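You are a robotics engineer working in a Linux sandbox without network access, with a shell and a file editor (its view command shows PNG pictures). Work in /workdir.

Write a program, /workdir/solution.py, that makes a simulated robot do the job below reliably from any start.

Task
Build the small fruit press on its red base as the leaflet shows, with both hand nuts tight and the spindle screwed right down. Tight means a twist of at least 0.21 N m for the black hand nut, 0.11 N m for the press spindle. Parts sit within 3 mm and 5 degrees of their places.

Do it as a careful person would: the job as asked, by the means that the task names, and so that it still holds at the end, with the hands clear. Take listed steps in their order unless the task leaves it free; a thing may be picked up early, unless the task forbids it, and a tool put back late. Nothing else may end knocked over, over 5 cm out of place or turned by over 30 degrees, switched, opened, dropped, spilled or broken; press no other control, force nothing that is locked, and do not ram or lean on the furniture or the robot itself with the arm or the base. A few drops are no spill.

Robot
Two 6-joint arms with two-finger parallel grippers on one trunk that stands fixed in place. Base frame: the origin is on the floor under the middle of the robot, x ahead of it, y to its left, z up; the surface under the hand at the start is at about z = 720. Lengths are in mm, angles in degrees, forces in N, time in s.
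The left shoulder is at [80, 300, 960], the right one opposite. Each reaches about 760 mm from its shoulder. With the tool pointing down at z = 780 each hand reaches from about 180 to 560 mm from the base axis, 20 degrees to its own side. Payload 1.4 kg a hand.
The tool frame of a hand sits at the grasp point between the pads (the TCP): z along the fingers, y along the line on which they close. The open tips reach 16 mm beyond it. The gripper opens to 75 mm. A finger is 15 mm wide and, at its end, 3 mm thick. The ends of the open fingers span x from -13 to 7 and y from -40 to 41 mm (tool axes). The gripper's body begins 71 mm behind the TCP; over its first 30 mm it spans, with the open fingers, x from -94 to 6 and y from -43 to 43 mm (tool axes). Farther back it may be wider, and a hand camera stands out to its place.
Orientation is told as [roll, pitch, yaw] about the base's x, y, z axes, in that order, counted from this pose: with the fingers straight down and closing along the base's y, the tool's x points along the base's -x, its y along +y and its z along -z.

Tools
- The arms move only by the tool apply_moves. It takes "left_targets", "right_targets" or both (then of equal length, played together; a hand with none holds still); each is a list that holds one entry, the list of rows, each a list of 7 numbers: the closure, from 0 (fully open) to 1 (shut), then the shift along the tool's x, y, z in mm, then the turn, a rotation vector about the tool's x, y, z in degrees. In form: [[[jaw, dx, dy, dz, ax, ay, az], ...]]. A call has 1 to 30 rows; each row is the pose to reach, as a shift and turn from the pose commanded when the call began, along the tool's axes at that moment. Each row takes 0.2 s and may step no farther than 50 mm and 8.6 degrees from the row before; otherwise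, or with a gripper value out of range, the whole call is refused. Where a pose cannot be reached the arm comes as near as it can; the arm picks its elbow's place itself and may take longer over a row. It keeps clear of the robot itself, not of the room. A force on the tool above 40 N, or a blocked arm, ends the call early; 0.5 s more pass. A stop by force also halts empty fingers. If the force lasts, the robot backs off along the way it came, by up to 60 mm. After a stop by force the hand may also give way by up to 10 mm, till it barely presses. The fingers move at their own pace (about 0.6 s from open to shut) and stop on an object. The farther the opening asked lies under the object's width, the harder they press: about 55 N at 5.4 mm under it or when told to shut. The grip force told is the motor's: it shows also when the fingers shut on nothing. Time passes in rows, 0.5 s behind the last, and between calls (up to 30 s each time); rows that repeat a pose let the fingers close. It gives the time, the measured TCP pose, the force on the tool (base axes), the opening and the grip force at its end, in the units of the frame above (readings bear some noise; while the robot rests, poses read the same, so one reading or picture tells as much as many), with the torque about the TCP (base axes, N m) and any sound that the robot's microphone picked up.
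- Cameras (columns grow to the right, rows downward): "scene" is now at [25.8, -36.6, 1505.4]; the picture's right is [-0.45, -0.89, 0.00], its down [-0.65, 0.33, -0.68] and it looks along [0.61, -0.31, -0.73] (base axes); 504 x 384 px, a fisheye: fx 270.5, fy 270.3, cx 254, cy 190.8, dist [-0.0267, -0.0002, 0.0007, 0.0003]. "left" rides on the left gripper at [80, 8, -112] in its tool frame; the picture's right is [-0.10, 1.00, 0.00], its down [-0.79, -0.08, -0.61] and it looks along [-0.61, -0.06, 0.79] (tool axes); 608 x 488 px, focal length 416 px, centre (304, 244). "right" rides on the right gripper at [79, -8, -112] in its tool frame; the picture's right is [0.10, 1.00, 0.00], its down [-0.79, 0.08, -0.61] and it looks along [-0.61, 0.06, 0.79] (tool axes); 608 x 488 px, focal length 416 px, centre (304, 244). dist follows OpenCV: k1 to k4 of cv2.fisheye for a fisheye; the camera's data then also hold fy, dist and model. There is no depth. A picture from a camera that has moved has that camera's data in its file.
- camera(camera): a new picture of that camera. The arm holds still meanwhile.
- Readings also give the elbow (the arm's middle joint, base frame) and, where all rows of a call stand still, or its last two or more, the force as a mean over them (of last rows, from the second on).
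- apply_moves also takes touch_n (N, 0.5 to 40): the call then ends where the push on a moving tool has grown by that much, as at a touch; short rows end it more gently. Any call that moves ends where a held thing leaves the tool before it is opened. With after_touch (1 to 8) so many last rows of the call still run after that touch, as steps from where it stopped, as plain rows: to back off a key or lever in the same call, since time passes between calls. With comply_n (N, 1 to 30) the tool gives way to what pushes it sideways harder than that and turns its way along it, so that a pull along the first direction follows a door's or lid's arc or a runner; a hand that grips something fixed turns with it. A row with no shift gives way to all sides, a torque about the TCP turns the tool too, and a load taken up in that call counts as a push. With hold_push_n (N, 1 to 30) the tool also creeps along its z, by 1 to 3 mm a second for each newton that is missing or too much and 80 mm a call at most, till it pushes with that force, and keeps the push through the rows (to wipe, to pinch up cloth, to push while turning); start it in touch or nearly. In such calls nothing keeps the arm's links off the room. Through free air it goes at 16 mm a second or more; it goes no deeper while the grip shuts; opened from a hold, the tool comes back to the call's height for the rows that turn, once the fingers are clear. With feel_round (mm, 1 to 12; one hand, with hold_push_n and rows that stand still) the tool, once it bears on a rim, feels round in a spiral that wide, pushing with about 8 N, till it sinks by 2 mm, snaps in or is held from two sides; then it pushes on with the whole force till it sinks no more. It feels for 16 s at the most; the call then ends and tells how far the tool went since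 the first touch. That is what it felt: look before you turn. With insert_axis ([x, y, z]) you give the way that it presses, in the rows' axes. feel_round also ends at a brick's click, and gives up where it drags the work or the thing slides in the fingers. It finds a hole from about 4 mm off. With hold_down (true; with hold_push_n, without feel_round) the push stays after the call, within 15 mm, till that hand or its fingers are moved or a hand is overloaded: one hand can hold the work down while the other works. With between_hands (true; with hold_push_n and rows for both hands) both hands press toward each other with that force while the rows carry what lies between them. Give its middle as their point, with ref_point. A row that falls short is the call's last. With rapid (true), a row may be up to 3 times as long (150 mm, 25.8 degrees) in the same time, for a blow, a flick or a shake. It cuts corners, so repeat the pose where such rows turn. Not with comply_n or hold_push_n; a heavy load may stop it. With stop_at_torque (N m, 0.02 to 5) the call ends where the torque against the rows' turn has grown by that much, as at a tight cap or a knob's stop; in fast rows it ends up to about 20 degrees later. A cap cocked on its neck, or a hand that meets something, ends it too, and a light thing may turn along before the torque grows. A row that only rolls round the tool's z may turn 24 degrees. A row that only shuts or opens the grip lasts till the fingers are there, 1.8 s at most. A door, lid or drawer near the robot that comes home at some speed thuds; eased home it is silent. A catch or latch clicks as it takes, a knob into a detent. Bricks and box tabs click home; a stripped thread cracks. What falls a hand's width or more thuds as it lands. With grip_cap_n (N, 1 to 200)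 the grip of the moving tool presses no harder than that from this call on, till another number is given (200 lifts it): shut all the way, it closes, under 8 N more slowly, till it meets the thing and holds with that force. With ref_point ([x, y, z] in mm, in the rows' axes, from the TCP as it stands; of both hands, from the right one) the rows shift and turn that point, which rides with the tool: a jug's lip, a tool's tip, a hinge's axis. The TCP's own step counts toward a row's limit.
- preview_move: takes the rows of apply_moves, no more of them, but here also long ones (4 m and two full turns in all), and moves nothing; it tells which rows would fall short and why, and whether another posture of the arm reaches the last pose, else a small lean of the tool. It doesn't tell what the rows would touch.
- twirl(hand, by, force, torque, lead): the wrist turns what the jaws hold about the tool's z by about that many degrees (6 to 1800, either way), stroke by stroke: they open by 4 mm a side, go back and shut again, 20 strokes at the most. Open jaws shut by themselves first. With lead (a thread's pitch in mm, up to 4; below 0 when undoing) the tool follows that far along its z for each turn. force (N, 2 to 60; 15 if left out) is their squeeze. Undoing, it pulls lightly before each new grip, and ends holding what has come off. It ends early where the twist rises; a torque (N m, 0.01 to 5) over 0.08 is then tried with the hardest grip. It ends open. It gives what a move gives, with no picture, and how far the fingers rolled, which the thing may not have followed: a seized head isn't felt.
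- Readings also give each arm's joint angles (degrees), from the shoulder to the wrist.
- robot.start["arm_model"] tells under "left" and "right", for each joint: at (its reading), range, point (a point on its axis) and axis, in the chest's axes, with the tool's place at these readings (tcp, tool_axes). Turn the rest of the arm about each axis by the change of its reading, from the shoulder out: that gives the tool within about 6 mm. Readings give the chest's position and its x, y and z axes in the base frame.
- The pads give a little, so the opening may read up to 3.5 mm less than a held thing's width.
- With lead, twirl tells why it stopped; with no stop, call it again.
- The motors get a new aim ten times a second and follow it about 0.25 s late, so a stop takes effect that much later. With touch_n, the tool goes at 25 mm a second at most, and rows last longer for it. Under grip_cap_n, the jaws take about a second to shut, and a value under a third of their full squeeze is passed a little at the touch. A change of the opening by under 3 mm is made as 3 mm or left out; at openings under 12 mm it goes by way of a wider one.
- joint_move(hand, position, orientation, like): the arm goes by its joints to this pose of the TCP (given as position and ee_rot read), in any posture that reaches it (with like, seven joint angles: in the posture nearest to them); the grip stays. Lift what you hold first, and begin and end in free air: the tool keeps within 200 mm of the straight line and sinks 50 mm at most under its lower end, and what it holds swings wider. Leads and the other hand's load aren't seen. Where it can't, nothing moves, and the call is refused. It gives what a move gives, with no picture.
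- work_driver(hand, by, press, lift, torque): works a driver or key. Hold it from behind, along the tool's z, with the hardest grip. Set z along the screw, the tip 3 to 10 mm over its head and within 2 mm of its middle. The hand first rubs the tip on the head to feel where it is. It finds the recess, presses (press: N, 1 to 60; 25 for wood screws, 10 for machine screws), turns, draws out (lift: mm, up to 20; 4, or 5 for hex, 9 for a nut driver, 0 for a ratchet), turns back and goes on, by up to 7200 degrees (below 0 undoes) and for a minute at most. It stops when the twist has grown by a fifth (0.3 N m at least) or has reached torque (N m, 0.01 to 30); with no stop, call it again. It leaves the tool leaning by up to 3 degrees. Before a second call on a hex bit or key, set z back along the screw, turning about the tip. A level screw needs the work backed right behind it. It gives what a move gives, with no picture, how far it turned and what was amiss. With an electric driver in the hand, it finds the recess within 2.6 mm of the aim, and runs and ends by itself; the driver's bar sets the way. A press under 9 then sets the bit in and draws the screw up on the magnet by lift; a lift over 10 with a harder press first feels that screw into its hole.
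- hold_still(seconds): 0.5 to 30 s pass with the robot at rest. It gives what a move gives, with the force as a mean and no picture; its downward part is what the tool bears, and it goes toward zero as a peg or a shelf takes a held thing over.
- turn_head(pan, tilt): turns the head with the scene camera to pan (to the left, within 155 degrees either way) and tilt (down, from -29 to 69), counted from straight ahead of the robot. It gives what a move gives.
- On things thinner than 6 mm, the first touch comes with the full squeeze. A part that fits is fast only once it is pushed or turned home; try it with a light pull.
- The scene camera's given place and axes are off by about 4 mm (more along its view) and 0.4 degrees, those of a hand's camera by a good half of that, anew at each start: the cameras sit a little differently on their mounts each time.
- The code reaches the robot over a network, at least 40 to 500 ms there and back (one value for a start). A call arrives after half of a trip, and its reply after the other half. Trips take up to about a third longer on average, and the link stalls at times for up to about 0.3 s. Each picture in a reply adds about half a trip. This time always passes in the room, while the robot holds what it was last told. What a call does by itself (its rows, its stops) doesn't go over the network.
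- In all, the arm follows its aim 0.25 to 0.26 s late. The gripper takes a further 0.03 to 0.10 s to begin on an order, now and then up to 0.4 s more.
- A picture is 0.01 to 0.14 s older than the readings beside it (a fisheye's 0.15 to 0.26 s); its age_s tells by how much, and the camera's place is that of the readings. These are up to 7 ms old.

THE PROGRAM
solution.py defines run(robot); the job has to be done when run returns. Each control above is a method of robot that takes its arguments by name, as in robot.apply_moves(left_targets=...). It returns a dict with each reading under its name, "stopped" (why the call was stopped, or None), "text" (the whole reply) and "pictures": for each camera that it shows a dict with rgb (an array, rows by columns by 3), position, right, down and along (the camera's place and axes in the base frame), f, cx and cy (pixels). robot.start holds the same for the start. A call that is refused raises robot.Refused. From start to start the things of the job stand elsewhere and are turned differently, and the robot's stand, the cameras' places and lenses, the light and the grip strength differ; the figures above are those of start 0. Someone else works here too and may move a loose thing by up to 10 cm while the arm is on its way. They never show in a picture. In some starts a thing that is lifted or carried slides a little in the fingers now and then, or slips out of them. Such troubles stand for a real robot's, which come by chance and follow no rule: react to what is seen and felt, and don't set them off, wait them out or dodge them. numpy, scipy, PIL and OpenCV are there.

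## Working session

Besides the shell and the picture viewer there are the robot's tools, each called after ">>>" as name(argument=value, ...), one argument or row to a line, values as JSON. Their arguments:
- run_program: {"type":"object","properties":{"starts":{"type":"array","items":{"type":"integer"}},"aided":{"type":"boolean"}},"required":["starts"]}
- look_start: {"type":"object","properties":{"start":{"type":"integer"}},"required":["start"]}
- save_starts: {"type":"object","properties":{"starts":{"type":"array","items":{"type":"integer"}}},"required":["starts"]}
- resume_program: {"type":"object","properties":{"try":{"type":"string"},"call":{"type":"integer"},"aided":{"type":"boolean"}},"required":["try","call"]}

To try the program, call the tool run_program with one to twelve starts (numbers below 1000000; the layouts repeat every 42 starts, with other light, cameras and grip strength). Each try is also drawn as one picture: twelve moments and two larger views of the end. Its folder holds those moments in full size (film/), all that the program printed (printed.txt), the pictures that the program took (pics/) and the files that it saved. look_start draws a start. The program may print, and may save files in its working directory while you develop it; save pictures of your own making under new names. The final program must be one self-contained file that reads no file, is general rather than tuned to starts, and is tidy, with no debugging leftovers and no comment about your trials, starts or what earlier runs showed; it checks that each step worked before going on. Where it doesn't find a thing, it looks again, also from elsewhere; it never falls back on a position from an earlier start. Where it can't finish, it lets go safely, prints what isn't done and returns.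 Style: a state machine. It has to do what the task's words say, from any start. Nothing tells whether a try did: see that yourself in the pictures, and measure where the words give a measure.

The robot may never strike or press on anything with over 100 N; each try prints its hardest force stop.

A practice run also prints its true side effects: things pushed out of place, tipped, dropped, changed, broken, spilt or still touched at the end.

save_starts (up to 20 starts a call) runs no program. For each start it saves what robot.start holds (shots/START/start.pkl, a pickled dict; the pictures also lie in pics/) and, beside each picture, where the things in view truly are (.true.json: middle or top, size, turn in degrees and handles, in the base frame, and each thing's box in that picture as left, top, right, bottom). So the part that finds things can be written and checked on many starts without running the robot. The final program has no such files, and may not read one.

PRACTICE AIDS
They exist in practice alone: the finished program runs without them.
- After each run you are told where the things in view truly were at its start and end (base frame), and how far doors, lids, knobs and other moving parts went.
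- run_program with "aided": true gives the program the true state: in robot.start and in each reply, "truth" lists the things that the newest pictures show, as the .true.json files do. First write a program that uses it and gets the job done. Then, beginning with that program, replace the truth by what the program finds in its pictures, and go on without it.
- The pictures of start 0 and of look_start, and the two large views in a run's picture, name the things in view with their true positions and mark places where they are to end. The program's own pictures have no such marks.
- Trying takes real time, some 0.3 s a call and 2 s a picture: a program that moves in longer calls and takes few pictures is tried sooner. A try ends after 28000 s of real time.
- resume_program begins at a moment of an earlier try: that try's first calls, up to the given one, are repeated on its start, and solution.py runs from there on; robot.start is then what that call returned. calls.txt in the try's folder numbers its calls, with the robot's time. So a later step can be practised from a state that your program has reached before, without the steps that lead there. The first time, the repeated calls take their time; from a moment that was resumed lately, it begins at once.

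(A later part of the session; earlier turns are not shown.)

```bash
cd /workdir && grep -E "STAVE|peck|feel|seated|placed|route|STOP|grasp" runs/013_start0/log.txt | cut -c1-260; cat > dev/u7.py <<'EOF'
from core import *
R=pickle.load(open('../runs/013_start0/rec.pkl','rb')); T=[];D=[]
for q,c,F,M,(tool,ax,pt) in R:
    T.append((ax[0]*(np.cross(tool[0,:3,3]-pt[0],F)/1000+M)).sum(1)); D.append(np.radians(c-q))
T=np.array(T);D=np.array(D)
for j in range(6):
    A=np.c_[D[:,j],np.ones(len(D))]; k=np.linalg.lstsq(A,-T[:,j],rcond=None)[0]; print(j,k,np.std(A@k+T[:,j]),np.ptp(T[:,j]))
EOF
cd dev; python3 u7.py
```

```text
73 STAVE right 24.59 31 20 [ 469. -231.  728.] [526.26 -21.03 745.8 ]
81   grasp err [-0.45  0.12  0.1  -0.18 -0.2   0.02]
88 route -8.82 [14.36 45.  ]
107   peck 0 0 [0. 0. 0.] [ 0.01  0.1  21.63  0.03 -0.25  0.15]
110   peck 1 0 [-0.01 -0.06  0.  ] [ 0.09  0.52 22.12  0.01 -0.37 -0.04]
114   peck 2 0.5 [-0.06 -0.37  0.  ] [ 0.25  0.06 21.64 -0.08 -0.26 -0.  ]
117   peck 3 -0.5 [-0.22 -0.11  0.  ] [ 0.28 -2.3  21.75 -0.08 -0.37 -0.28]
121   peck 4 0 [-0.38  0.97  0.  ] [-0.15  0.45 21.61 -0.08 -0.46  0.02]
124   peck 5 1 [-0.29  0.71  0.  ] [-0.7   2.05 13.92 -0.01 -0.08 -0.15]
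127   seated [-1.25  0.45 -0.45  0.11 -0.05 -0.01] [-0.1 -0.7  2.7]
167   placed [-0.69  0.55  0.24  0.2   0.02 -0.14]
167 STAVE left 22.59 31 35 [560. 116. 728.] [526.26 -96.97 745.8 ]
177   grasp err [ 0.71  0.61 -0.3   0.11  0.09 -0.08]
196   peck 0 0 [0. 0. 0.] [-0.38  0.59 21.47  0.07 -0.1   0.07]
199   peck 1 0 [ 0.23 -0.35  0.  ] [-0.3   0.18 21.27 -0.02 -0.1   0.02]
203   peck 2 0.5 [ 0.4  -0.46  0.  ] [-2.38  0.36 12.19  0.03  0.41 -0.07]
205   seated [-1.54  0.67 -0.76  0.05  0.12 -0.01] [ 0.7 -0.7  3.9]
248   placed [-0.49 -0.01  0.43  0.07  0.29  0.32]
248 STAVE right 25.05 31 0 [ 383. -233.  728.] [454.04   2.44 745.8 ]
260   grasp err [-0.02 -0.23 -0.17  0.05  0.09 -0.02]
301   feel [-4.28  4.7  18.54  2.12  1.28  0.2 ] [ 7.3  0.8 10.5] 317.2 None ["right joints allow a turn about the tool's z of: [10.0, -80.0]", 'the right tool went since the first touch: [0.4, -0.8, -0.4]']
311   peck 0 0 [0. 0. 0.] [-1.38 -3.19  3.96 -0.92 -0.04  0.21]
313   seated [-1.31 -2.77 -2.29 -0.83 -0.04  0.23] [2.6 1.6 6.6]
317   placed [-0.62 -0.94 -0.16  0.02 -0.36  0.48]
317 STAVE right 26.34 31 0 [ 426. -232.  728.] [ 454.04 -120.44  745.8 ]
328   grasp err [-1.58 -0.13 -0.83 -0.01 -0.47 -0.18]
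351   peck 0 0 [0. 0. 0.] [ 0.39 -1.18 22.21 -0.22 -0.16 -0.06]
355   peck 1 0 [-0.24  0.71  0.  ] [ 0.48  0.08 21.97 -0.02 -0.26 -0.07]
359   peck 2 0.5 [-0.52  0.66  0.  ] [-0.16  0.57 14.45 -0.01 -0.26  0.03]
361   seated [-0.17  0.05  0.06  0.08 -0.06 -0.02] [-0.1  0.5  4.2]
366   placed [ 0.44 -0.32  1.85  0.04 -0.43  0.21]
366 STAVE right 26.56 31 0 [ 512. -230.  728.] [409.4 -59.  745.8]
368 route -5.96 [18.71 32.18]
378   grasp err [ 2.48 -1.04  3.27  0.14  0.65 -0.14]
399   peck 0 0 [0. 0. 0.] [ 0.88 -0.43 21.36 -0.09  0.05  0.05]
403   peck 1 0 [-0.53  0.26  0.  ] [-1.22  0.51 11.78  0.1   0.35 -0.02]
406   seated [-0.85  0.46 -0.43 -0.    0.45 -0.06] [2.9 1.9 5.4]
409   placed [-0.21  0.33  0.    0.31  0.15  0.23]
409 STAVE right 20.2 12 25 [431. 110. 728.] [538.6 -59.  745.8]
419   grasp err [ 0.11  0.06 -0.17  0.13 -0.01  0.07]
424 route -5.1 [11.65  6.67]
447   feel [-0.94  1.02  1.91 -0.56  0.23 -0.24] [1.1 0.3 0.9] 455.6 stopped in row 3 (right hand): it sank and bears again, or is held from two sides; the commanded pose is now the measured one ["right joints allow a turn about the tool's z of: [30.0, -50.0]"
449   seated [-0.74  0.82  0.6   0.05 -0.06  0.06] [1.8 0.  1.5]
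453   placed [ 0.06 -0.01  1.02  0.78 -0.44  0.56]
453 STAVE right 14.96 31 35 [474. 112. 728.] [493.96   2.44 745.8 ]
464   grasp err [-0.53  1.94  0.33 -0.22 -0.25 -0.04]
488   peck 0 0 [0. 0. 0.] [ 4.62 -3.45 24.6  -0.6  -0.8  -0.05]
492   peck 1 0 [-2.77  2.07  0.  ] [-1.28  0.61 23.   -0.29 -0.39  0.11]
496   peck 2 0.5 [-2.   1.7  0. ] [-2.83  0.26 11.67 -0.34  0.31 -0.36]
499   seated [-2.23 -0.41  0.64 -0.26  0.42 -0.3 ] [-1.2 -2.3  5.4]
503   placed [-1.28 -0.88  0.57  0.1   0.15 -0.04]
503 STAVE right 19.27 12 10 [ 340. -234.  728.] [ 493.96 -120.44  745.8 ]
513   grasp err [ 0.33 -1.72 -0.36  0.26 -0.    0.2 ]
528 STOP stopped in row 3 (right hand): the force on the tool passed its limit at 40 N (the readings are from after the stop); the commanded pose is now the measured one []
0 [54.67  0.  ] 0.35553572108789966 2.1666402100720608
1 [70.89  0.12] 0.9836011789115581 4.542645666994265
2 [68.33  0.05] 0.5235257474610201 3.3466291877992953
3 [ 3.86 -0.06] 0.6555527010742104 2.2097803737244504
4 [ 5.34 -0.01] 0.1400792209011525 0.5900035015907652
5 [ 7.99 -0.01] 0.04987823335312301 0.7611851952956336
```

View /workdir/runs/013_start0/film.png

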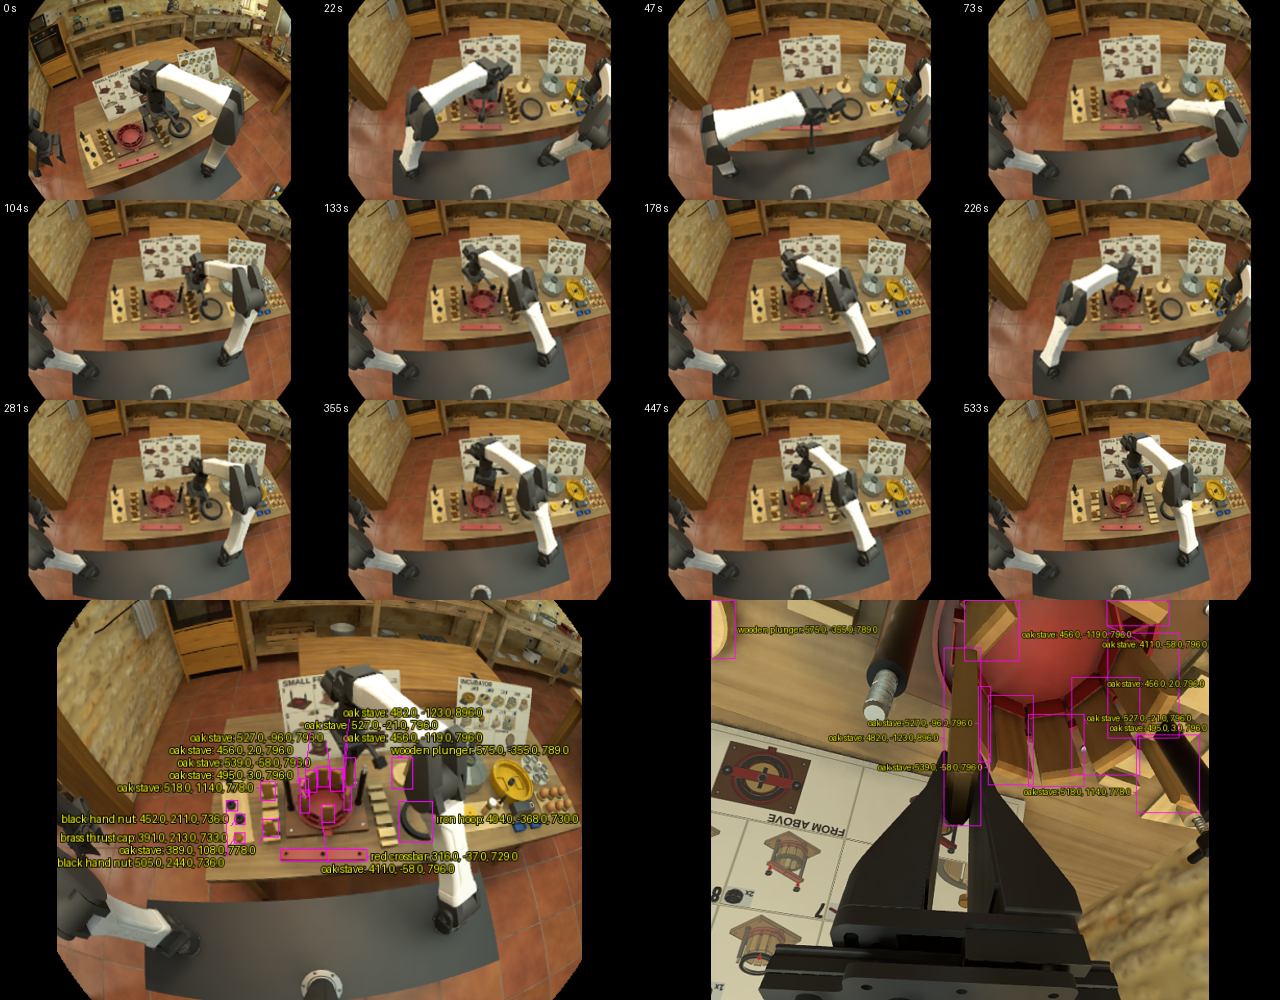

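```bash
cd /workdir; wc -l src/*.py dev/*.py; cat mk.sh; ls runs
```

```text
    81 src/a_geom.py
   105 src/b_shape.py
   168 src/c_parts.py
   197 src/d_view.py
   168 src/e_chain.py
   309 src/f_arm.py
   102 src/g_plan.py
    99 src/h_hand.py
    37 dev/ba0.py
    21 dev/core.py
    15 dev/devlog.py
    24 dev/dims.py
    57 dev/e1.py
    52 dev/e2.py
    11 dev/fing.py
    13 dev/fing2.py
    12 dev/fing3.py
     8 dev/fs.py
    32 dev/kin.py
    53 dev/lib0.py
    52 dev/lib1.py
    10 dev/mm.py
    36 dev/models0.py
     7 dev/mont.py
    69 dev/parts_p.py
    14 dev/rect.py
    10 dev/t1.py
    18 dev/t2.py
    13 dev/t3.py
    34 dev/t4.py
    13 dev/t5.py
    23 dev/t6.py
     8 dev/t7.py
    42 dev/t8.py
    21 dev/u1.py
    27 dev/u2.py
    13 dev/u3.py
    24 dev/u4.py
    11 dev/u5.py
    17 dev/u6.py
     7 dev/u7.py
     9 dev/zoom.py
  2042 total
#!/bin/bash
# mk.sh extra-files... : builds solution.py from src/*.py and dev extras
cd /workdir; cat src/*.py "$@" > solution.py; python3 -m pyflakes solution.py 2>/dev/null | head; python3 -m py_compile solution.py
002_start1
004_start0
005_start0
006_start0
007_start0
007_start1
008_start0
009_start0
010_start0
011_start0
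012_start0
013_start0
```

```bash
cd /workdir; cat src/a_geom.py src/b_shape.py src/c_parts.py
```

```text
import itertools

import cv2
import numpy as np
from scipy.optimize import linear_sum_assignment
from scipy.spatial import ConvexHull
from scipy.spatial.transform import Rotation

# ---------------------------------------------------------------- rigid motions (mm, degrees)

X, Y, Z = np.eye(3)
DOWNWARD = np.diag([-1.0, 1.0, -1.0])


def unit(v):
    return v / np.maximum(np.linalg.norm(v, axis=-1, keepdims=True), 1e-12)


def rot(vector):
    return cv2.Rodrigues(np.radians(np.asarray(vector, float)))[0]


def rotvec(matrix):
    return Rotation.from_matrix(matrix[:3, :3]).as_rotvec(degrees=True)


def pose(position=(0, 0, 0), rotation=None):
    frame = np.eye(4)
    frame[:3, 3] = position
    if rotation is not None:
        frame[:3, :3] = rotation
    return frame


def upright(x, y, z, yaw=0.0):
    return pose((x, y, z), rot(Z * yaw))


def twist(vector):
    """The motion given by a shift and a rotation vector."""
    return pose(vector[:3], rot(vector[3:6]))


def untwist(frame):
    return np.r_[frame[:3, 3], rotvec(frame)]


def inv(frame):
    return pose(-frame[:3, :3].T @ frame[:3, 3], frame[:3, :3].T)


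def carry(frame, points):
    return np.asarray(points, float) @ frame[:3, :3].T + frame[:3, 3]


def shifted(frame, vector):
    return pose(frame[:3, 3] + vector, frame[:3, :3])


def turned(frame, vector, point):
    """The frame after a turn about a point of the frame it is given in."""
    return pose(point, rot(vector)) @ pose(-np.asarray(point, float)) @ frame


def yaw_of(frame):
    return np.degrees(np.arctan2(frame[1, 0], frame[0, 0]))


def lean_of(frame):
    return np.degrees(np.arccos(np.clip(frame[2, 2], -1, 1)))


def wrap(angle, period=360.0):
    return (angle + period / 2) % period - period / 2


def compass(angles):
    angles = np.radians(angles)
    return np.stack([np.cos(angles), np.sin(angles), np.zeros_like(angles)], -1)


# ---------------------------------------------------------------- shapes

ANY = np.zeros(3)
LIGHTER = unit(np.ones(3))
DARKER = -LIGHTER
REDDER = unit(np.array([0.5, -1.0, -0.3]))


class Shape:
    """Edge samples to be found in pictures, and convex solids that hide things and may be hit.

    Each sample has a tangent, a direction towards its own face, and the tint by which that face
    differs from what lies across the edge. A sample with a radius lies on a rod's outline.
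    """

    def __init__(self):
        self.points, self.tangents, self.sides, self.tints = (np.zeros((0, 3)) for _ in range(4))
        self.radii = np.zeros(0)
        self.solids = []

    def add(self, points, tangents, sides, tint, radius=0.0):
        for name, value in zip(("points", "tangents", "sides", "tints"), (points, tangents, sides, tint)):
            setattr(self, name, np.vstack([getattr(self, name), np.broadcast_to(value, points.shape)]))
        self.radii = np.r_[self.radii, np.full(len(points), radius)]

    def line(self, a, b, side, tint, count, radius=0.0):
        a, b = np.asarray(a, float), np.asarray(b, float)
        share = (np.arange(count)[:, None] + 0.75) / (count + 0.5)
        self.add(a + share * (b - a), unit(b - a), side, tint, radius)

    def rectangle(self, frame, half_x, half_y, tint, counts, inside=True):
        """The four edges of a rectangle; counts are the samples along x and along y."""
        for sign in (1, -1):
            way = -sign if inside else sign
            ends = carry(frame, [(-half_x, sign * half_y, 0), (half_x, sign * half_y, 0)])
            self.line(*ends, way * frame[:3, 1], tint, counts[0])
            ends = carry(frame, [(sign * half_x, -half_y, 0), (sign * half_x, half_y, 0)])
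            self.line(*ends, way * frame[:3, 0], tint, counts[1])

    def circle(self, centre, radius, tint, count, inside=True):
        out = compass((np.arange(count) + 0.5) * 360 / count)
        self.add(np.asarray(centre, float) + radius * out, np.cross(Z, out), -out if inside else out, tint)

    def outline(self, a, b, radius, tint, count):
        for sign in (1, -1):
            self.line(a, b, ANY, tint, count, sign * radius)

    def hull(self, corners):
        corners = np.asarray(corners, float)
        planes = np.unique(np.round(ConvexHull(corners).equations, 4), axis=0)
        middle = corners.mean(0)
        self.solids.append((planes, middle, np.linalg.norm(corners - middle, axis=1).max()))

    def box(self, frame, half_x, half_y, low, high):
        self.hull(carry(frame, list(itertools.product((-half_x, half_x), (-half_y, half_y), (low, high)))))

    def drum(self, x, y, radius, low, high):
        ring = radius * compass(np.arange(0, 360, 22.5)) + (x, y, 0)
        self.hull(np.vstack([ring + low * Z, ring + high * Z]))

    def tube(self, inner, outer, low, high):
        for angle in range(0, 360, 15):
            ends = compass(np.array([angle, angle + 15.0]))
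            self.hull([r * e + z * Z for r in (inner * 1.009, outer) for e in ends for z in (low, high)])

    def hides(self, points, eye, margin=-0.25):
        """Which points this shape hides from the eye (both in the shape's frame)."""
        hidden = np.zeros(len(points), bool)
        rays = eye - points
        ways = unit(rays)
        for planes, middle, radius in self.solids:
            near = np.linalg.norm(np.cross(ways, middle - eye), axis=1) < radius + max(margin, 0)
            near = np.flatnonzero(near & ~hidden)
            if len(near):
                height = points[near] @ planes[:, :3].T + planes[:, 3] - margin
                rate = rays[near] @ planes[:, :3].T
                cut = -height / np.where(np.abs(rate) < 1e-9, 1e-9, rate)
                enter = np.where(rate <= -1e-9, cut, 0).max(1)
                leave = np.where(rate > -1e-9, cut, 1).min(1)
                hidden[near[np.maximum(enter, 0) < np.minimum(leave, 1)]] = True
        return hidden

    def distance(self, points, beyond=40.0):
        """A lower bound of each point's distance from the shape, negative inside it."""
        least = np.full(len(points), beyond)
        for planes, middle, radius in self.solids:
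            near = np.flatnonzero(((points - middle) ** 2).sum(1) < (radius + beyond) ** 2)
            if len(near):
                least[near] = np.minimum(least[near], (points[near] @ planes[:, :3].T + planes[:, 3]).max(1))
        return least

    def seen_from(self, eye):
        """The samples and their sides, with the rods' outlines as they lie for this eye."""
        points, sides = self.points.copy(), self.sides.copy()
        rods = self.radii != 0
        axis, radius = self.tangents[rods], self.radii[rods, None]
        toward = eye - points[rods]
        toward -= axis * (toward * axis).sum(1, keepdims=True)
        share = np.minimum(np.abs(radius) / np.linalg.norm(toward, axis=1, keepdims=True), 0.99)
        out = np.sign(radius) * np.cross(axis, unit(toward)) * np.sqrt(1 - share ** 2) + unit(toward) * share
        points[rods] += np.abs(radius) * out
        sides[rods] = -out
        return points, sides


# ---------------------------------------------------------------- the kit (each frame at the part's foot)

TABLE = 720.0
FLOOR = 25.8
POCKET_RADIUS = 64.6
POST = 106.0
SHOULDER = 175.7
STUD_TOP = 202.1
SLOT_STEP = 43.0
STEM_TOP = 129.3
BAR_HEIGHT = 18.0
HANDLE = 63.0


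def make_base():
    shape = Shape()
    for angle in range(0, 360, 36):
        frame = upright(0, 0, 0, angle)
        out, along = frame[:3, 0], frame[:3, 1]
        for radius, way in ((54.7, 1), (57.3, -1), (71.9, 1), (74.4, -1)):
            shape.line(*carry(frame, [(radius, -15, 49), (radius, 15, 49)]), way * out, LIGHTER, 7)
        shape.line(*carry(frame, [(54.7, -15, FLOOR), (54.7, 15, FLOOR)]), Z, DARKER, 5)
        for sign, (width, way) in itertools.product((1, -1), ((15.75, 1), (18.65, -1))):
            ends = carry(frame, [(59, sign * width, 46.9), (71, sign * width, 46.9)])
            shape.line(*ends, sign * way * along, LIGHTER, 3)
        for sign in (1, -1):
            shape.box(frame @ pose((POCKET_RADIUS, sign * 17.2, 0)), 9, 1.45, 20, 46.9)
            shape.box(frame @ pose((POCKET_RADIUS + sign * 8.55, 0, 0)), 1.3, 15.75, 20, 49)
    shape.circle((0, 0, 37), 90, ANY, 72)
    shape.circle((0, 0, 37), 85.5, LIGHTER, 72, inside=False)
    shape.tube(85.5, 90, 18, 37)
    shape.rectangle(pose((0, 0, 18)), 95, 125, ANY, (16, 20))
    shape.box(np.eye(4), 95, 125, 0, 18)
    for y in (POST, -POST):
        shape.outline((0, y, 28), (0, y, SHOULDER - 2), 8.7, DARKER, 22)
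        shape.circle((0, y, SHOULDER), 8.7, DARKER, 12)
        shape.outline((0, y, SHOULDER + 3), (0, y, STUD_TOP - 2), 5, ANY, 5)
        shape.circle((0, y, STUD_TOP), 5, ANY, 8)
        shape.drum(0, y, 8.7, 18, SHOULDER)
        shape.drum(0, y, 5, SHOULDER, STUD_TOP)
    return shape


def make_stave():
    shape = Shape()
    for a, b in itertools.product((1, -1), repeat=2):
        shape.line((a * 5.9, b * 15.45, 1.5), (a * 5.9, b * 15.45, 94.6), ANY, ANY, 20)
        shape.line((a * 5.9, b * 15.45, 94.6), (a * 3.1, b * 15.45, 100), ANY, ANY, 2)
    for a in (1, -1):
        for x, z in ((5.9, 94.6), (3.1, 100), (5.9, 1.5)):
            shape.line((a * x, -15.45, z), (a * x, 15.45, z), ANY, ANY, 7)
        shape.line((-3.1, a * 15.45, 100), (3.1, a * 15.45, 100), ANY, ANY, 2)
    shape.hull([(a * x, b * 15.45, z) for a in (1, -1) for b in (1, -1) for x, z in ((5.9, 0), (5.9, 94.6), (3.1, 100))])
    return shape


def make_rack():
    shape = Shape()
    ends = [-105] + [SLOT_STEP * slot + side * 6.5 for slot in range(-2, 3) for side in (-1, 1)] + [105]
    for low, high in zip(ends[::2], ends[1::2]):
        block = pose(((low + high) / 2, 0, 26))
        shape.rectangle(block, (high - low) / 2, 21, LIGHTER, (4, 6))
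        shape.box(block, (high - low) / 2, 21, -18, 0)
    shape.box(np.eye(4), 105, 22, 0, 8)
    return shape


def make_hoop():
    shape = Shape()
    shape.circle((0, 0, 20), 76.5, DARKER, 60)
    shape.circle((0, 0, 0), 76.5, ANY, 60)
    shape.circle((0, 0, 20), 60.8, ANY, 60, inside=False)
    shape.circle((0, 0, 0), 74, ANY, 60, inside=False)
    shape.tube(60.8, 76.5, 15, 20)
    shape.tube(73.8, 76.5, 0, 20)
    return shape


def make_plunger():
    shape = Shape()
    for radius, z, count in ((52, 2.5, 40), (52, 15.6, 40), (50, 17.7, 40), (13.9, 17.7, 16), (13.9, STEM_TOP, 20),
                             (6.2, STEM_TOP, 12), (4.8, 139, 12)):
        shape.circle((0, 0, z), radius, ANY, count)
    shape.outline((0, 0, 18), (0, 0, STEM_TOP), 13.9, ANY, 24)
    shape.outline((0, 0, STEM_TOP), (0, 0, 137.5), 6.2, ANY, 3)
    shape.drum(0, 0, 52, 0, 15.6)
    shape.drum(0, 0, 13.9, 15.6, STEM_TOP)
    shape.drum(0, 0, 6.2, STEM_TOP, 137.5)
    return shape


def make_cap():
    shape = Shape()
    shape.circle((0, 0, 0), 15, ANY, 32)
    shape.circle((0, 0, 14), 14.1, ANY, 32)
    shape.outline((0, 0, 0), (0, 0, 13), 15, ANY, 5)
    shape.drum(0, 0, 15, 0, 13.2)
    return shape


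def make_bar():
    shape = Shape()
    shape.rectangle(pose((0, 0, BAR_HEIGHT)), 122, 17, ANY, (40, 8))
    shape.rectangle(np.eye(4), 122, 17, ANY, (40, 8))
    for x, radius in ((POST, 5.4), (-POST, 5.4), (0, 6.4)):
        shape.circle((x, 0, BAR_HEIGHT), radius, DARKER, 16)
    shape.box(np.eye(4), 122, 17, 0, BAR_HEIGHT)
    return shape


def make_nut():
    shape = Shape()
    shape.circle((0, 0, 6), 16, ANY, 32)
    shape.circle((0, 0, 20), 15.9, ANY, 32)
    shape.circle((0, 0, 20), 5.1, ANY, 16)
    shape.outline((0, 0, 6), (0, 0, 20), 16, DARKER, 5)
    shape.drum(0, 0, 16, 6, 20)
    shape.drum(0, 0, 11, 0, 6)
    return shape


def make_spindle():
    shape = Shape()
    shape.circle((0, 0, 54), 13.8, ANY, 28)
    shape.circle((0, 0, 72), 13.8, ANY, 28)
    shape.outline((0, 0, 54), (0, 0, 72), 13.8, DARKER, 6)
    shape.outline((0, 0, 2), (0, 0, 54), 5.9, ANY, 14)
    for sign in (1, -1):
        shape.outline((sign * 14, 0, HANDLE), (sign * 34.5, 0, HANDLE), 5.9, DARKER, 8)
    shape.drum(0, 0, 13.8, 54, 72)
    shape.drum(0, 0, 5.9, 0, 54)
    shape.hull([(x, 5.9 * y, HANDLE + 5.9 * z) for y, z, _ in compass(np.arange(0, 360, 30)) for x in (-36, 36)])
    return shape


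def make_holder():
    shape = Shape()
    shape.drum(0, 0, 16, 0, 25)
    return shape


def make_fingers(opening):
    """The fingers' outline, as the hand's own camera sees it, in the tool's frame."""
    shape = Shape()
    for sign in (1, -1):
        tip, knee, root, back_tip, back_root = (
            (x, sign * (opening / 2 + y), z) for x, y, z in
            ((6.3, 2.4, 15), (6.3, 7.45, -12.67), (6.3, 22.26, -48), (-9.5, 0.5, 15), (-47, 1.75, -33)))
        shape.line(tip, knee, -sign * Y, DARKER, 10)
        shape.line(knee, root, -sign * Y, DARKER, 14)
        shape.line(back_tip, back_root, sign * Y, DARKER, 14)
    return shape


def finger_sections(opening):
    """For each finger, the corners of its cross-sections from the tip back."""
    sections = ((15.5, -8.5, 2.4, 2.4), (-12.7, -31, 7.5, 4), (-48, -59, 22.3, 6), (-64, -70, 23, 6))
    return np.array([[[(x, sign * (opening / 2 + y), z) for x, y in ((6.3, 0), (6.3, front), (back, rear), (back, 0))]
                      for z, back, front, rear in sections] for sign in (1, -1)])


def make_gripper(opening):
    shape = Shape()
    for finger in finger_sections(opening):
        shape.hull(finger[:2].reshape(-1, 3))
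        shape.hull(finger[1:].reshape(-1, 3))
    shape.box(pose((-42, 0, 0)), 52, 45, -100, -60)
    return shape
```

```bash
cd /workdir; cat src/d_view.py src/e_chain.py
```

```text
# ---------------------------------------------------------------- finding shapes in pictures

EDGE_STRENGTH = 0.035
BINS = 16


class View:
    """One picture with its lens."""

    def __init__(self, picture):
        self.rgb = cv2.GaussianBlur(np.asarray(picture["rgb"], np.float32), (0, 0), 0.6)
        self.height, self.width = self.rgb.shape[:2]
        self.focal = np.array([picture["f"], picture.get("fy", picture["f"])])
        self.centre = np.array([picture["cx"], picture["cy"]]) - 0.5
        self.bend = picture["dist"] if picture.get("model") == "fisheye" else None
        axes = np.array([picture[key] for key in ("right", "down", "along")], float).T
        self.told = pose(picture["position"], Rotation.from_matrix(axes).as_matrix())
        self.floor = 0.2 * float(self.rgb.mean())
        self.maps = {}

    def project(self, points):
        flat = points[..., :2] / np.maximum(points[..., 2:], 1.0)
        if self.bend is not None:
            r = np.maximum(np.linalg.norm(flat, axis=-1, keepdims=True), 1e-9)
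            angle = np.arctan(r)
            flat = flat / r * angle * (1 + sum(k * angle ** (2 * i + 2) for i, k in enumerate(self.bend)))
        return flat * self.focal + self.centre

    def within(self, pixels, border=3):
        return ((pixels > border) & (pixels < (self.width - 1 - border, self.height - 1 - border))).all(-1)

    def colours(self, pixels):
        pixels = np.asarray(pixels, np.float32)
        grid = pixels.reshape(len(pixels), -1, 2)
        found = cv2.remap(self.rgb, grid, None, cv2.INTER_LINEAR, borderMode=cv2.BORDER_REPLICATE)
        return found.reshape(pixels.shape[:-1] + (3,))

    def edge_map(self, tint, sector):
        """How much each pixel looks like an edge of this tint whose normal lies in this sector."""
        key = (tuple(tint), sector if tint.any() else sector % (BINS // 2))
        if "slopes" not in self.maps:
            level = cv2.GaussianBlur(self.rgb.mean(2), (0, 0), 2)[..., None] + self.floor
            self.maps["slopes"] = [cv2.Sobel(self.rgb, cv2.CV_32F, 1 - i, i) / 8 / level for i in (0, 1)]
        if key not in self.maps:
            gx, gy = self.maps["slopes"]
            c, s = compass(sector * 360.0 / BINS)[:2].astype(np.float32)
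            across, along = gx * c + gy * s, gy * c - gx * s
            if tint.any():
                across, along = across @ tint.astype(np.float32), np.abs(along @ tint.astype(np.float32))
            else:
                across, along = np.linalg.norm(across, axis=2), np.linalg.norm(along, axis=2)
            clean = np.maximum(across - 1.5 * along, 0)
            self.maps[key] = cv2.GaussianBlur(clean / (clean + 2 * EDGE_STRENGTH), (0, 0), 1.0)
        return self.maps[key]


class Trace:
    """The visible edge samples of a shape in a view.

    The shape's frame and those of the screens, (shape, frame, margin), are in the camera's frame.
    """

    def __init__(self, view, shape, frame, screens=(), border=3):
        self.view = view
        eye = inv(frame)[:3, 3]
        points, sides = shape.seen_from(eye)
        placed = carry(frame, points)
        pixels = view.project(placed)
        along = view.project(carry(frame, points + 0.5 * shape.tangents)) - pixels
        scale = 0.5 * view.focal[0] / np.linalg.norm(placed, axis=1)
        keep = (placed[:, 2] > 20) & view.within(pixels, border) & (np.linalg.norm(along, axis=1) > 0.2 * scale)
        keep[keep] = ~shape.hides(points[keep], eye)
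        for screen, where, margin in screens:
            back = inv(where)
            keep[keep] = ~screen.hides(carry(back, placed[keep]), back[:3, 3], margin)
        normals = unit(along)[:, ::-1] * (1, -1)
        own = view.project(carry(frame, points + 0.5 * sides)) - pixels
        normals *= np.where((own * normals).sum(1) < 0, -1, 1)[:, None]
        self.index = np.flatnonzero(keep)
        self.points, self.pixels, self.normals = points[keep], pixels[keep], normals[keep]
        self.tints = shape.tints[keep]

    def offsets(self, frame):
        """How far each sample moves along its normal when the shape goes to this frame."""
        return ((self.view.project(carry(frame, self.points)) - self.pixels) * self.normals).sum(1)

    def scan(self, reach):
        """Finds the edges that cross each sample's normal."""
        steps = np.arange(-np.ceil(reach) - 1.0, np.ceil(reach) + 1.01, 0.5)
        if not len(self.points):
            self.places = self.strengths = np.zeros((0, 1))
            return
        line = self.pixels[:, None] + steps[:, None] * self.normals[:, None]
        beside = (self.normals[:, ::-1] * (1, -1))[:, None]
        profile = sum(self.view.colours(line + k * beside) for k in (-1.5, -0.5, 0.5, 1.5)) / 4
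        slope = profile[:, 2:] - profile[:, :-2]
        slope[:, 1:-1] = (slope[:, :-2] + 2 * slope[:, 1:-1] + slope[:, 2:]) / 4
        signed = self.tints.any(1)[:, None]
        slope = np.where(signed, (slope * self.tints[:, None]).sum(2), np.linalg.norm(slope, axis=2))
        before, here, after = slope[:, :-2], slope[:, 1:-1], slope[:, 2:]
        peak = (here > before) & (here >= after) & (here > 0)
        self.places = steps[2:-2] + 0.25 * (before - after) / np.minimum(before - 2 * here + after, -1e-6) * peak
        self.strengths = peak * here / (profile[:, 2:-2].mean(2) + self.view.floor)

    def match(self, offsets, spread):
        """The likeliest edge for each sample, and the weight it deserves."""
        merit = self.strengths / (self.strengths + 4 * EDGE_STRENGTH)
        best = (merit * np.exp(-0.5 * ((self.places - offsets[:, None]) / spread) ** 2)).argmax(1)
        rows = np.arange(len(best))
        places, strengths = self.places[rows, best], self.strengths[rows, best]
        weights = np.clip(strengths / EDGE_STRENGTH - 0.4, 0, 1)
        return places, weights * np.maximum(1 - ((places - offsets) / (2.5 * spread)) ** 2, 0) ** 2

    def votes(self, reach):
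        """The mean edge response for every shift of the samples by up to reach pixels."""
        total = np.zeros((2 * reach + 1, 2 * reach + 1), np.float32)
        sectors = np.round(np.arctan2(self.normals[:, 1], self.normals[:, 0]) * BINS / (2 * np.pi)).astype(int)
        for (u, v), tint, sector in zip(np.round(self.pixels).astype(int), self.tints, sectors % BINS):
            left, top = max(u - reach, 0), max(v - reach, 0)
            part = self.view.edge_map(tint, sector)[top:max(v + reach + 1, 0), left:max(u + reach + 1, 0)]
            left, top = left - u + reach, top - v + reach
            total[top:top + part.shape[0], left:left + part.shape[1]] += part
        return total / max(len(self.pixels), 1)


class Fit:
    """Adjusts parameters, under a Gaussian prior about zero, till shapes lie on a view's edges.

    scene(parameters) gives the shapes' frames in the camera's frame; the shapes hide each other.
    """

    def __init__(self, view, shapes, scene, sigma, screens=(), start=None):
        self.view, self.shapes, self.scene, self.screens = view, shapes, scene, list(screens)
        self.sigma = np.asarray(sigma, float)
        self.x = np.zeros(len(self.sigma)) if start is None else np.array(start, float)
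        self.covariance = np.diag(self.sigma ** 2)
        self.found = self.expected = np.zeros(len(shapes))

    def traces(self, border=3):
        frames = self.scene(self.x)
        bodies = [(shape, frame, -0.25) for shape, frame in zip(self.shapes, frames)]
        return [Trace(self.view, shape, frame, bodies[:i] + bodies[i + 1:] + self.screens, border)
                for i, (shape, frame, _) in enumerate(bodies)]

    def slopes(self, measure):
        here = measure(self.x)
        return here, np.array([(measure(self.x + 0.01 * e) - here) / 0.01 for e in np.eye(len(self.x))]).T

    def step(self, slopes, misses, weights):
        normal = slopes.T @ (slopes * weights[:, None]) + np.diag(self.sigma ** -2)
        self.covariance = np.linalg.inv(normal)
        self.x = self.x + self.covariance @ (slopes.T @ (weights * misses) - self.x / self.sigma ** 2)

    def search(self, reach, starts=None, which=0):
        """Slides one shape over the picture from each start and moves it to the best place."""
        best = (-1.0, self.x, None, None)
        for start in [self.x] if starts is None else starts:
            self.x = np.array(start, float)
            trace = self.traces()[which]
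            if len(trace.points) >= 8:
                votes = trace.votes(reach)
                v, u = np.unravel_index(votes.argmax(), votes.shape)
                if votes[v, u] > best[0]:
                    best = (float(votes[v, u]), self.x, trace, np.array([u, v]) - reach)
        score, self.x, trace, shift = best
        if trace is not None:
            goal = (trace.pixels + shift).ravel()
            for _ in range(3):
                here, slopes = self.slopes(
                    lambda x: self.view.project(carry(self.scene(x)[which], trace.points)).ravel())
                self.step(slopes, goal - here, np.full(len(goal), 10.0 / len(goal)))
        return score

    def refine(self, spreads=(3.0, 1.5, 0.8, 0.6)):
        for spread in spreads:
            traces = self.traces()
            for trace in traces:
                trace.scan(2.5 * spread + 1)

            def measure(x):
                return np.concatenate([t.offsets(frame) for t, frame in zip(traces, self.scene(x))])

            for _ in range(4):
                pairs = [t.match(t.offsets(frame), spread) for t, frame in zip(traces, self.scene(self.x))]
                places, weights = (np.concatenate(column) for column in zip(*pairs))
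                here, slopes = self.slopes(measure)
                self.step(slopes, places - here, weights / (2 * spread) ** 2)
        self.found = np.array([(weights > 0.3).sum() for _, weights in pairs])
        self.expected = np.array([len(weights) for _, weights in pairs])
        return self

    @property
    def share(self):
        """For each shape, the part of its visible samples that lie on edges."""
        return self.found / np.maximum(self.expected, 1)


# ---------------------------------------------------------------- arm kinematics and calibration

LEVER = np.array([1, 1, 1, 200, 200, 200.0])


class Chain:
    """An arm's kinematics as its motors tell them. Works on stacks of joint vectors."""

    def __init__(self, start, side):
        model = start["arm_model"][side]
        chest = pose(start["chest position"], Rotation.from_matrix(np.transpose(start["chest axes"])).as_matrix())
        real = np.linalg.norm(model["axis"], axis=1) > 0.5
        self.rest = np.array(model["at"])[real]
        self.low, self.high = np.array(model["range"])[real].T
        self.points = carry(chest, np.array(model["point"])[real])
        self.axes = unit(np.array(model["axis"])[real] @ chest[:3, :3].T)
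        self.tool = chest @ pose(model["tcp"], Rotation.from_matrix(np.transpose(model["tool_axes"])).as_matrix())

    def links(self, joints):
        """The tool's frames, and the joints' axes and points."""
        angles = np.radians(np.atleast_2d(joints) - self.rest)[..., None, None]
        frame = np.tile(np.eye(4), (len(angles), 1, 1))
        axes, points = [], []
        for i, (axis, point) in enumerate(zip(self.axes, self.points)):
            axes.append(frame[:, :3, :3] @ axis)
            points.append(frame[:, :3, :3] @ point + frame[:, :3, 3])
            spin = np.zeros((4, 4))
            spin[:3, :3] = np.cross(np.eye(3), axis)
            spin[:3, 3] = np.cross(point, axis)
            frame = frame @ (np.eye(4) + np.sin(angles[:, i]) * spin + (1 - np.cos(angles[:, i])) * (spin @ spin))
        return frame @ self.tool, np.stack(axes, 1), np.stack(points, 1)

    def forward(self, joints):
        frames = self.links(joints)[0]
        return frames if np.ndim(joints) > 1 else frames[0]

    def solve(self, frames, seed):
        """The joints nearest to the seed for each frame, and by how much they miss it."""
        goals = np.reshape(frames, (-1, 4, 4))
        joints = np.array(np.broadcast_to(seed, (len(goals), 6)), float)
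        miss = np.full(len(goals), np.inf)
        for _ in range(30):
            busy = np.flatnonzero(miss > 0.01)
            if not len(busy):
                break
            tool, axes, points = self.links(joints[busy])
            turn = Rotation.from_matrix(goals[busy, :3, :3] @ tool[:, :3, :3].transpose(0, 2, 1)).as_rotvec()
            error = np.hstack([goals[busy, :3, 3] - tool[:, :3, 3], turn]) * LEVER
            miss[busy] = np.linalg.norm(error, axis=1)
            rates = np.concatenate([np.cross(axes, tool[:, None, :3, 3] - points), axes], 2) * LEVER
            step = np.linalg.solve(rates @ rates.transpose(0, 2, 1) + 25 * np.eye(6), rates @ error[..., None])
            step = np.degrees(step[..., 0])
            step /= np.maximum(np.abs(step).max(1, keepdims=True) / 25, 1)
            joints[busy] = np.clip(joints[busy] + step, self.low, self.high)
        return (joints, miss) if np.ndim(frames) > 2 else (joints[0], miss[0])

    def slack(self, joints):
        """How many degrees the tightest joint has left; a stretched elbow counts as tight."""
        room = np.minimum(joints - self.low, self.high - joints)
        room[..., 2] -= 20
        return room.min(-1)

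    def weight(self, joints):
        """The rough torque of the arm's own weight on each joint."""
        tool, axes, points = self.links(joints)
        hand = tool[:, :3, 3] + tool[:, :3, :3] @ (-40, 0, -100)
        masses = [(1.4, (points[:, 1] + points[:, 2]) / 2), (1.0, (points[:, 2] + points[:, 3]) / 2),
                  (0.45, points[:, 4]), (0.4, points[:, 5]), (0.75, hand)]
        torque = np.zeros((len(tool), 6))
        for link, (mass, place) in enumerate(masses, 2):
            levers = np.cross(place[:, None] - points[:, :link], -Z)
            torque[:, :link] += 0.00981 * mass * (axes[:, :link] * levers).sum(2)
        return torque


class Calibration:
    """Where the hand and its camera truly are, learnt from pictures of the press's base.

    Parameters: joint offsets, joint scale errors, sag under weight, the arm's footing, the hand's seat.
    """

    SIGMA = np.r_[1.5, 1.5, 1.5, 3, 3, 3, [0.3] * 6, 0.01, 0.08, 0.2, 0.3, 0.2, 0.01, 8, 8, 5, 0.8, 0.8, 0.5,
                  1, 1, 1, 0.2, 0.2, 0.2]
    SCATTER = np.array([0.4, 0.4, 0.4, 0.07, 0.07, 0.07])

    def __init__(self, chain, mount):
        self.chain, self.mount = chain, mount
        self.x = np.zeros(len(self.SIGMA))
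        self.covariance = np.diag(self.SIGMA ** 2)
        self.sightings = []

    def bends(self, joints, x):
        sag = self.chain.weight(joints) - (0, 8.5, 5.6, 0.5, 0, 0)
        return x[:6] + x[6:12] * np.radians(joints - self.chain.rest) + x[12:18] * sag

    def footing(self, x):
        return pose(self.chain.points[0]) @ twist(x[18:24]) @ pose(-self.chain.points[0])

    def true(self, joints, x=None):
        """The tool's true frames for joints as they are read."""
        x = self.x if x is None else x
        frames = self.footing(x) @ self.chain.forward(joints + self.bends(np.atleast_2d(joints), x)) @ twist(x[24:])
        return frames if np.ndim(joints) > 1 else frames[0]

    def joints(self, frames, seed):
        """The joints to be read when the tool truly is at these frames, and the misses."""
        goals = inv(self.footing(self.x)) @ np.reshape(frames, (-1, 4, 4)) @ inv(twist(self.x[24:]))
        bent, miss = self.chain.solve(goals, seed)
        joints = bent - self.bends(bent - self.bends(bent, self.x), self.x)
        return (joints, miss) if np.ndim(frames) > 2 else (joints[0], miss[0])

    def misses(self, joints, cameras, x):
        off = np.linalg.inv(cameras) @ self.true(joints, x) @ self.mount
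        return np.hstack([off[:, :3, 3], Rotation.from_matrix(off[:, :3, :3]).as_rotvec(degrees=True)])

    def doubt(self, joints):
        """For each joint vector, the standard deviations of the camera's pose, as a twist in its own frame."""
        joints = np.atleast_2d(joints)
        cameras = self.true(joints) @ self.mount
        slopes = np.stack([self.misses(joints, cameras, x) for x in self.x + 0.01 * np.eye(len(self.x))], 2) / 0.01
        return np.sqrt((slopes @ self.covariance * slopes).sum(2) + self.SCATTER ** 2)

    def learn(self, joints, camera, covariance):
        """Adds a measured camera pose and fits the parameters anew."""
        weight = np.linalg.cholesky(np.linalg.inv(covariance + np.diag(self.SCATTER ** 2))).T
        self.sightings.append((joints, camera, weight))
        joints, cameras, weights = (np.array(column) for column in zip(*self.sightings))

        def weighed(x):
            return (weights @ self.misses(joints, cameras, x)[..., None])[..., 0]

        for turn in range(3):
            here = weighed(self.x)
            trust = np.repeat(1 / np.sqrt(1 + (turn > 0) * (here ** 2).sum(1) / 16), 6)
            slopes = np.array([weighed(x) - here for x in self.x + 0.01 * np.eye(len(self.x))]) / 0.01
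            slopes = slopes.reshape(len(self.x), -1) * trust
            self.covariance = np.linalg.inv(slopes @ slopes.T + np.diag(self.SIGMA ** -2))
            self.x = self.x - self.covariance @ (slopes @ (trust * here.ravel()) + self.x / self.SIGMA ** 2)


class Friction:
    """How far each joint's command must lead the joint: a droop, and a drag in the way it moves."""

    def __init__(self):
        self.state = np.c_[np.zeros(6), (0.28, 0.3, 0.15, 0.2, 0.3, 0.2)]
        self.covariance = np.tile(np.diag([0.3, 0.1]) ** 2, (6, 1, 1))

    def bounded(self, lead):
        droop, drag = self.state.T
        return np.clip(lead, droop - drag, droop + drag)

    def lead(self, lead, step):
        """The lead that a step of the joints calls for, given the lead before it."""
        droop, drag = self.state.T
        return lead + (droop + drag * np.sign(step) - lead) * np.minimum(np.abs(step) / 0.12, 1)

    def learn(self, lead, step):
        """Takes in the lead seen after a move through free air that ended with this step."""
        self.covariance += np.diag([0.07, 0.015]) ** 2
        for joint in np.flatnonzero(np.abs(step) > 0.3):
            slope = np.array([1, np.sign(step[joint])])
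            spread = self.covariance[joint] @ slope
            gain = spread / (slope @ spread + 0.13 ** 2)
            self.state[joint] += gain * np.clip(lead[joint] - slope @ self.state[joint], -0.8, 0.8)
            self.covariance[joint] -= np.outer(gain, spread)
        self.state[:, 1] = np.clip(self.state[:, 1], 0.05, 0.8)
```

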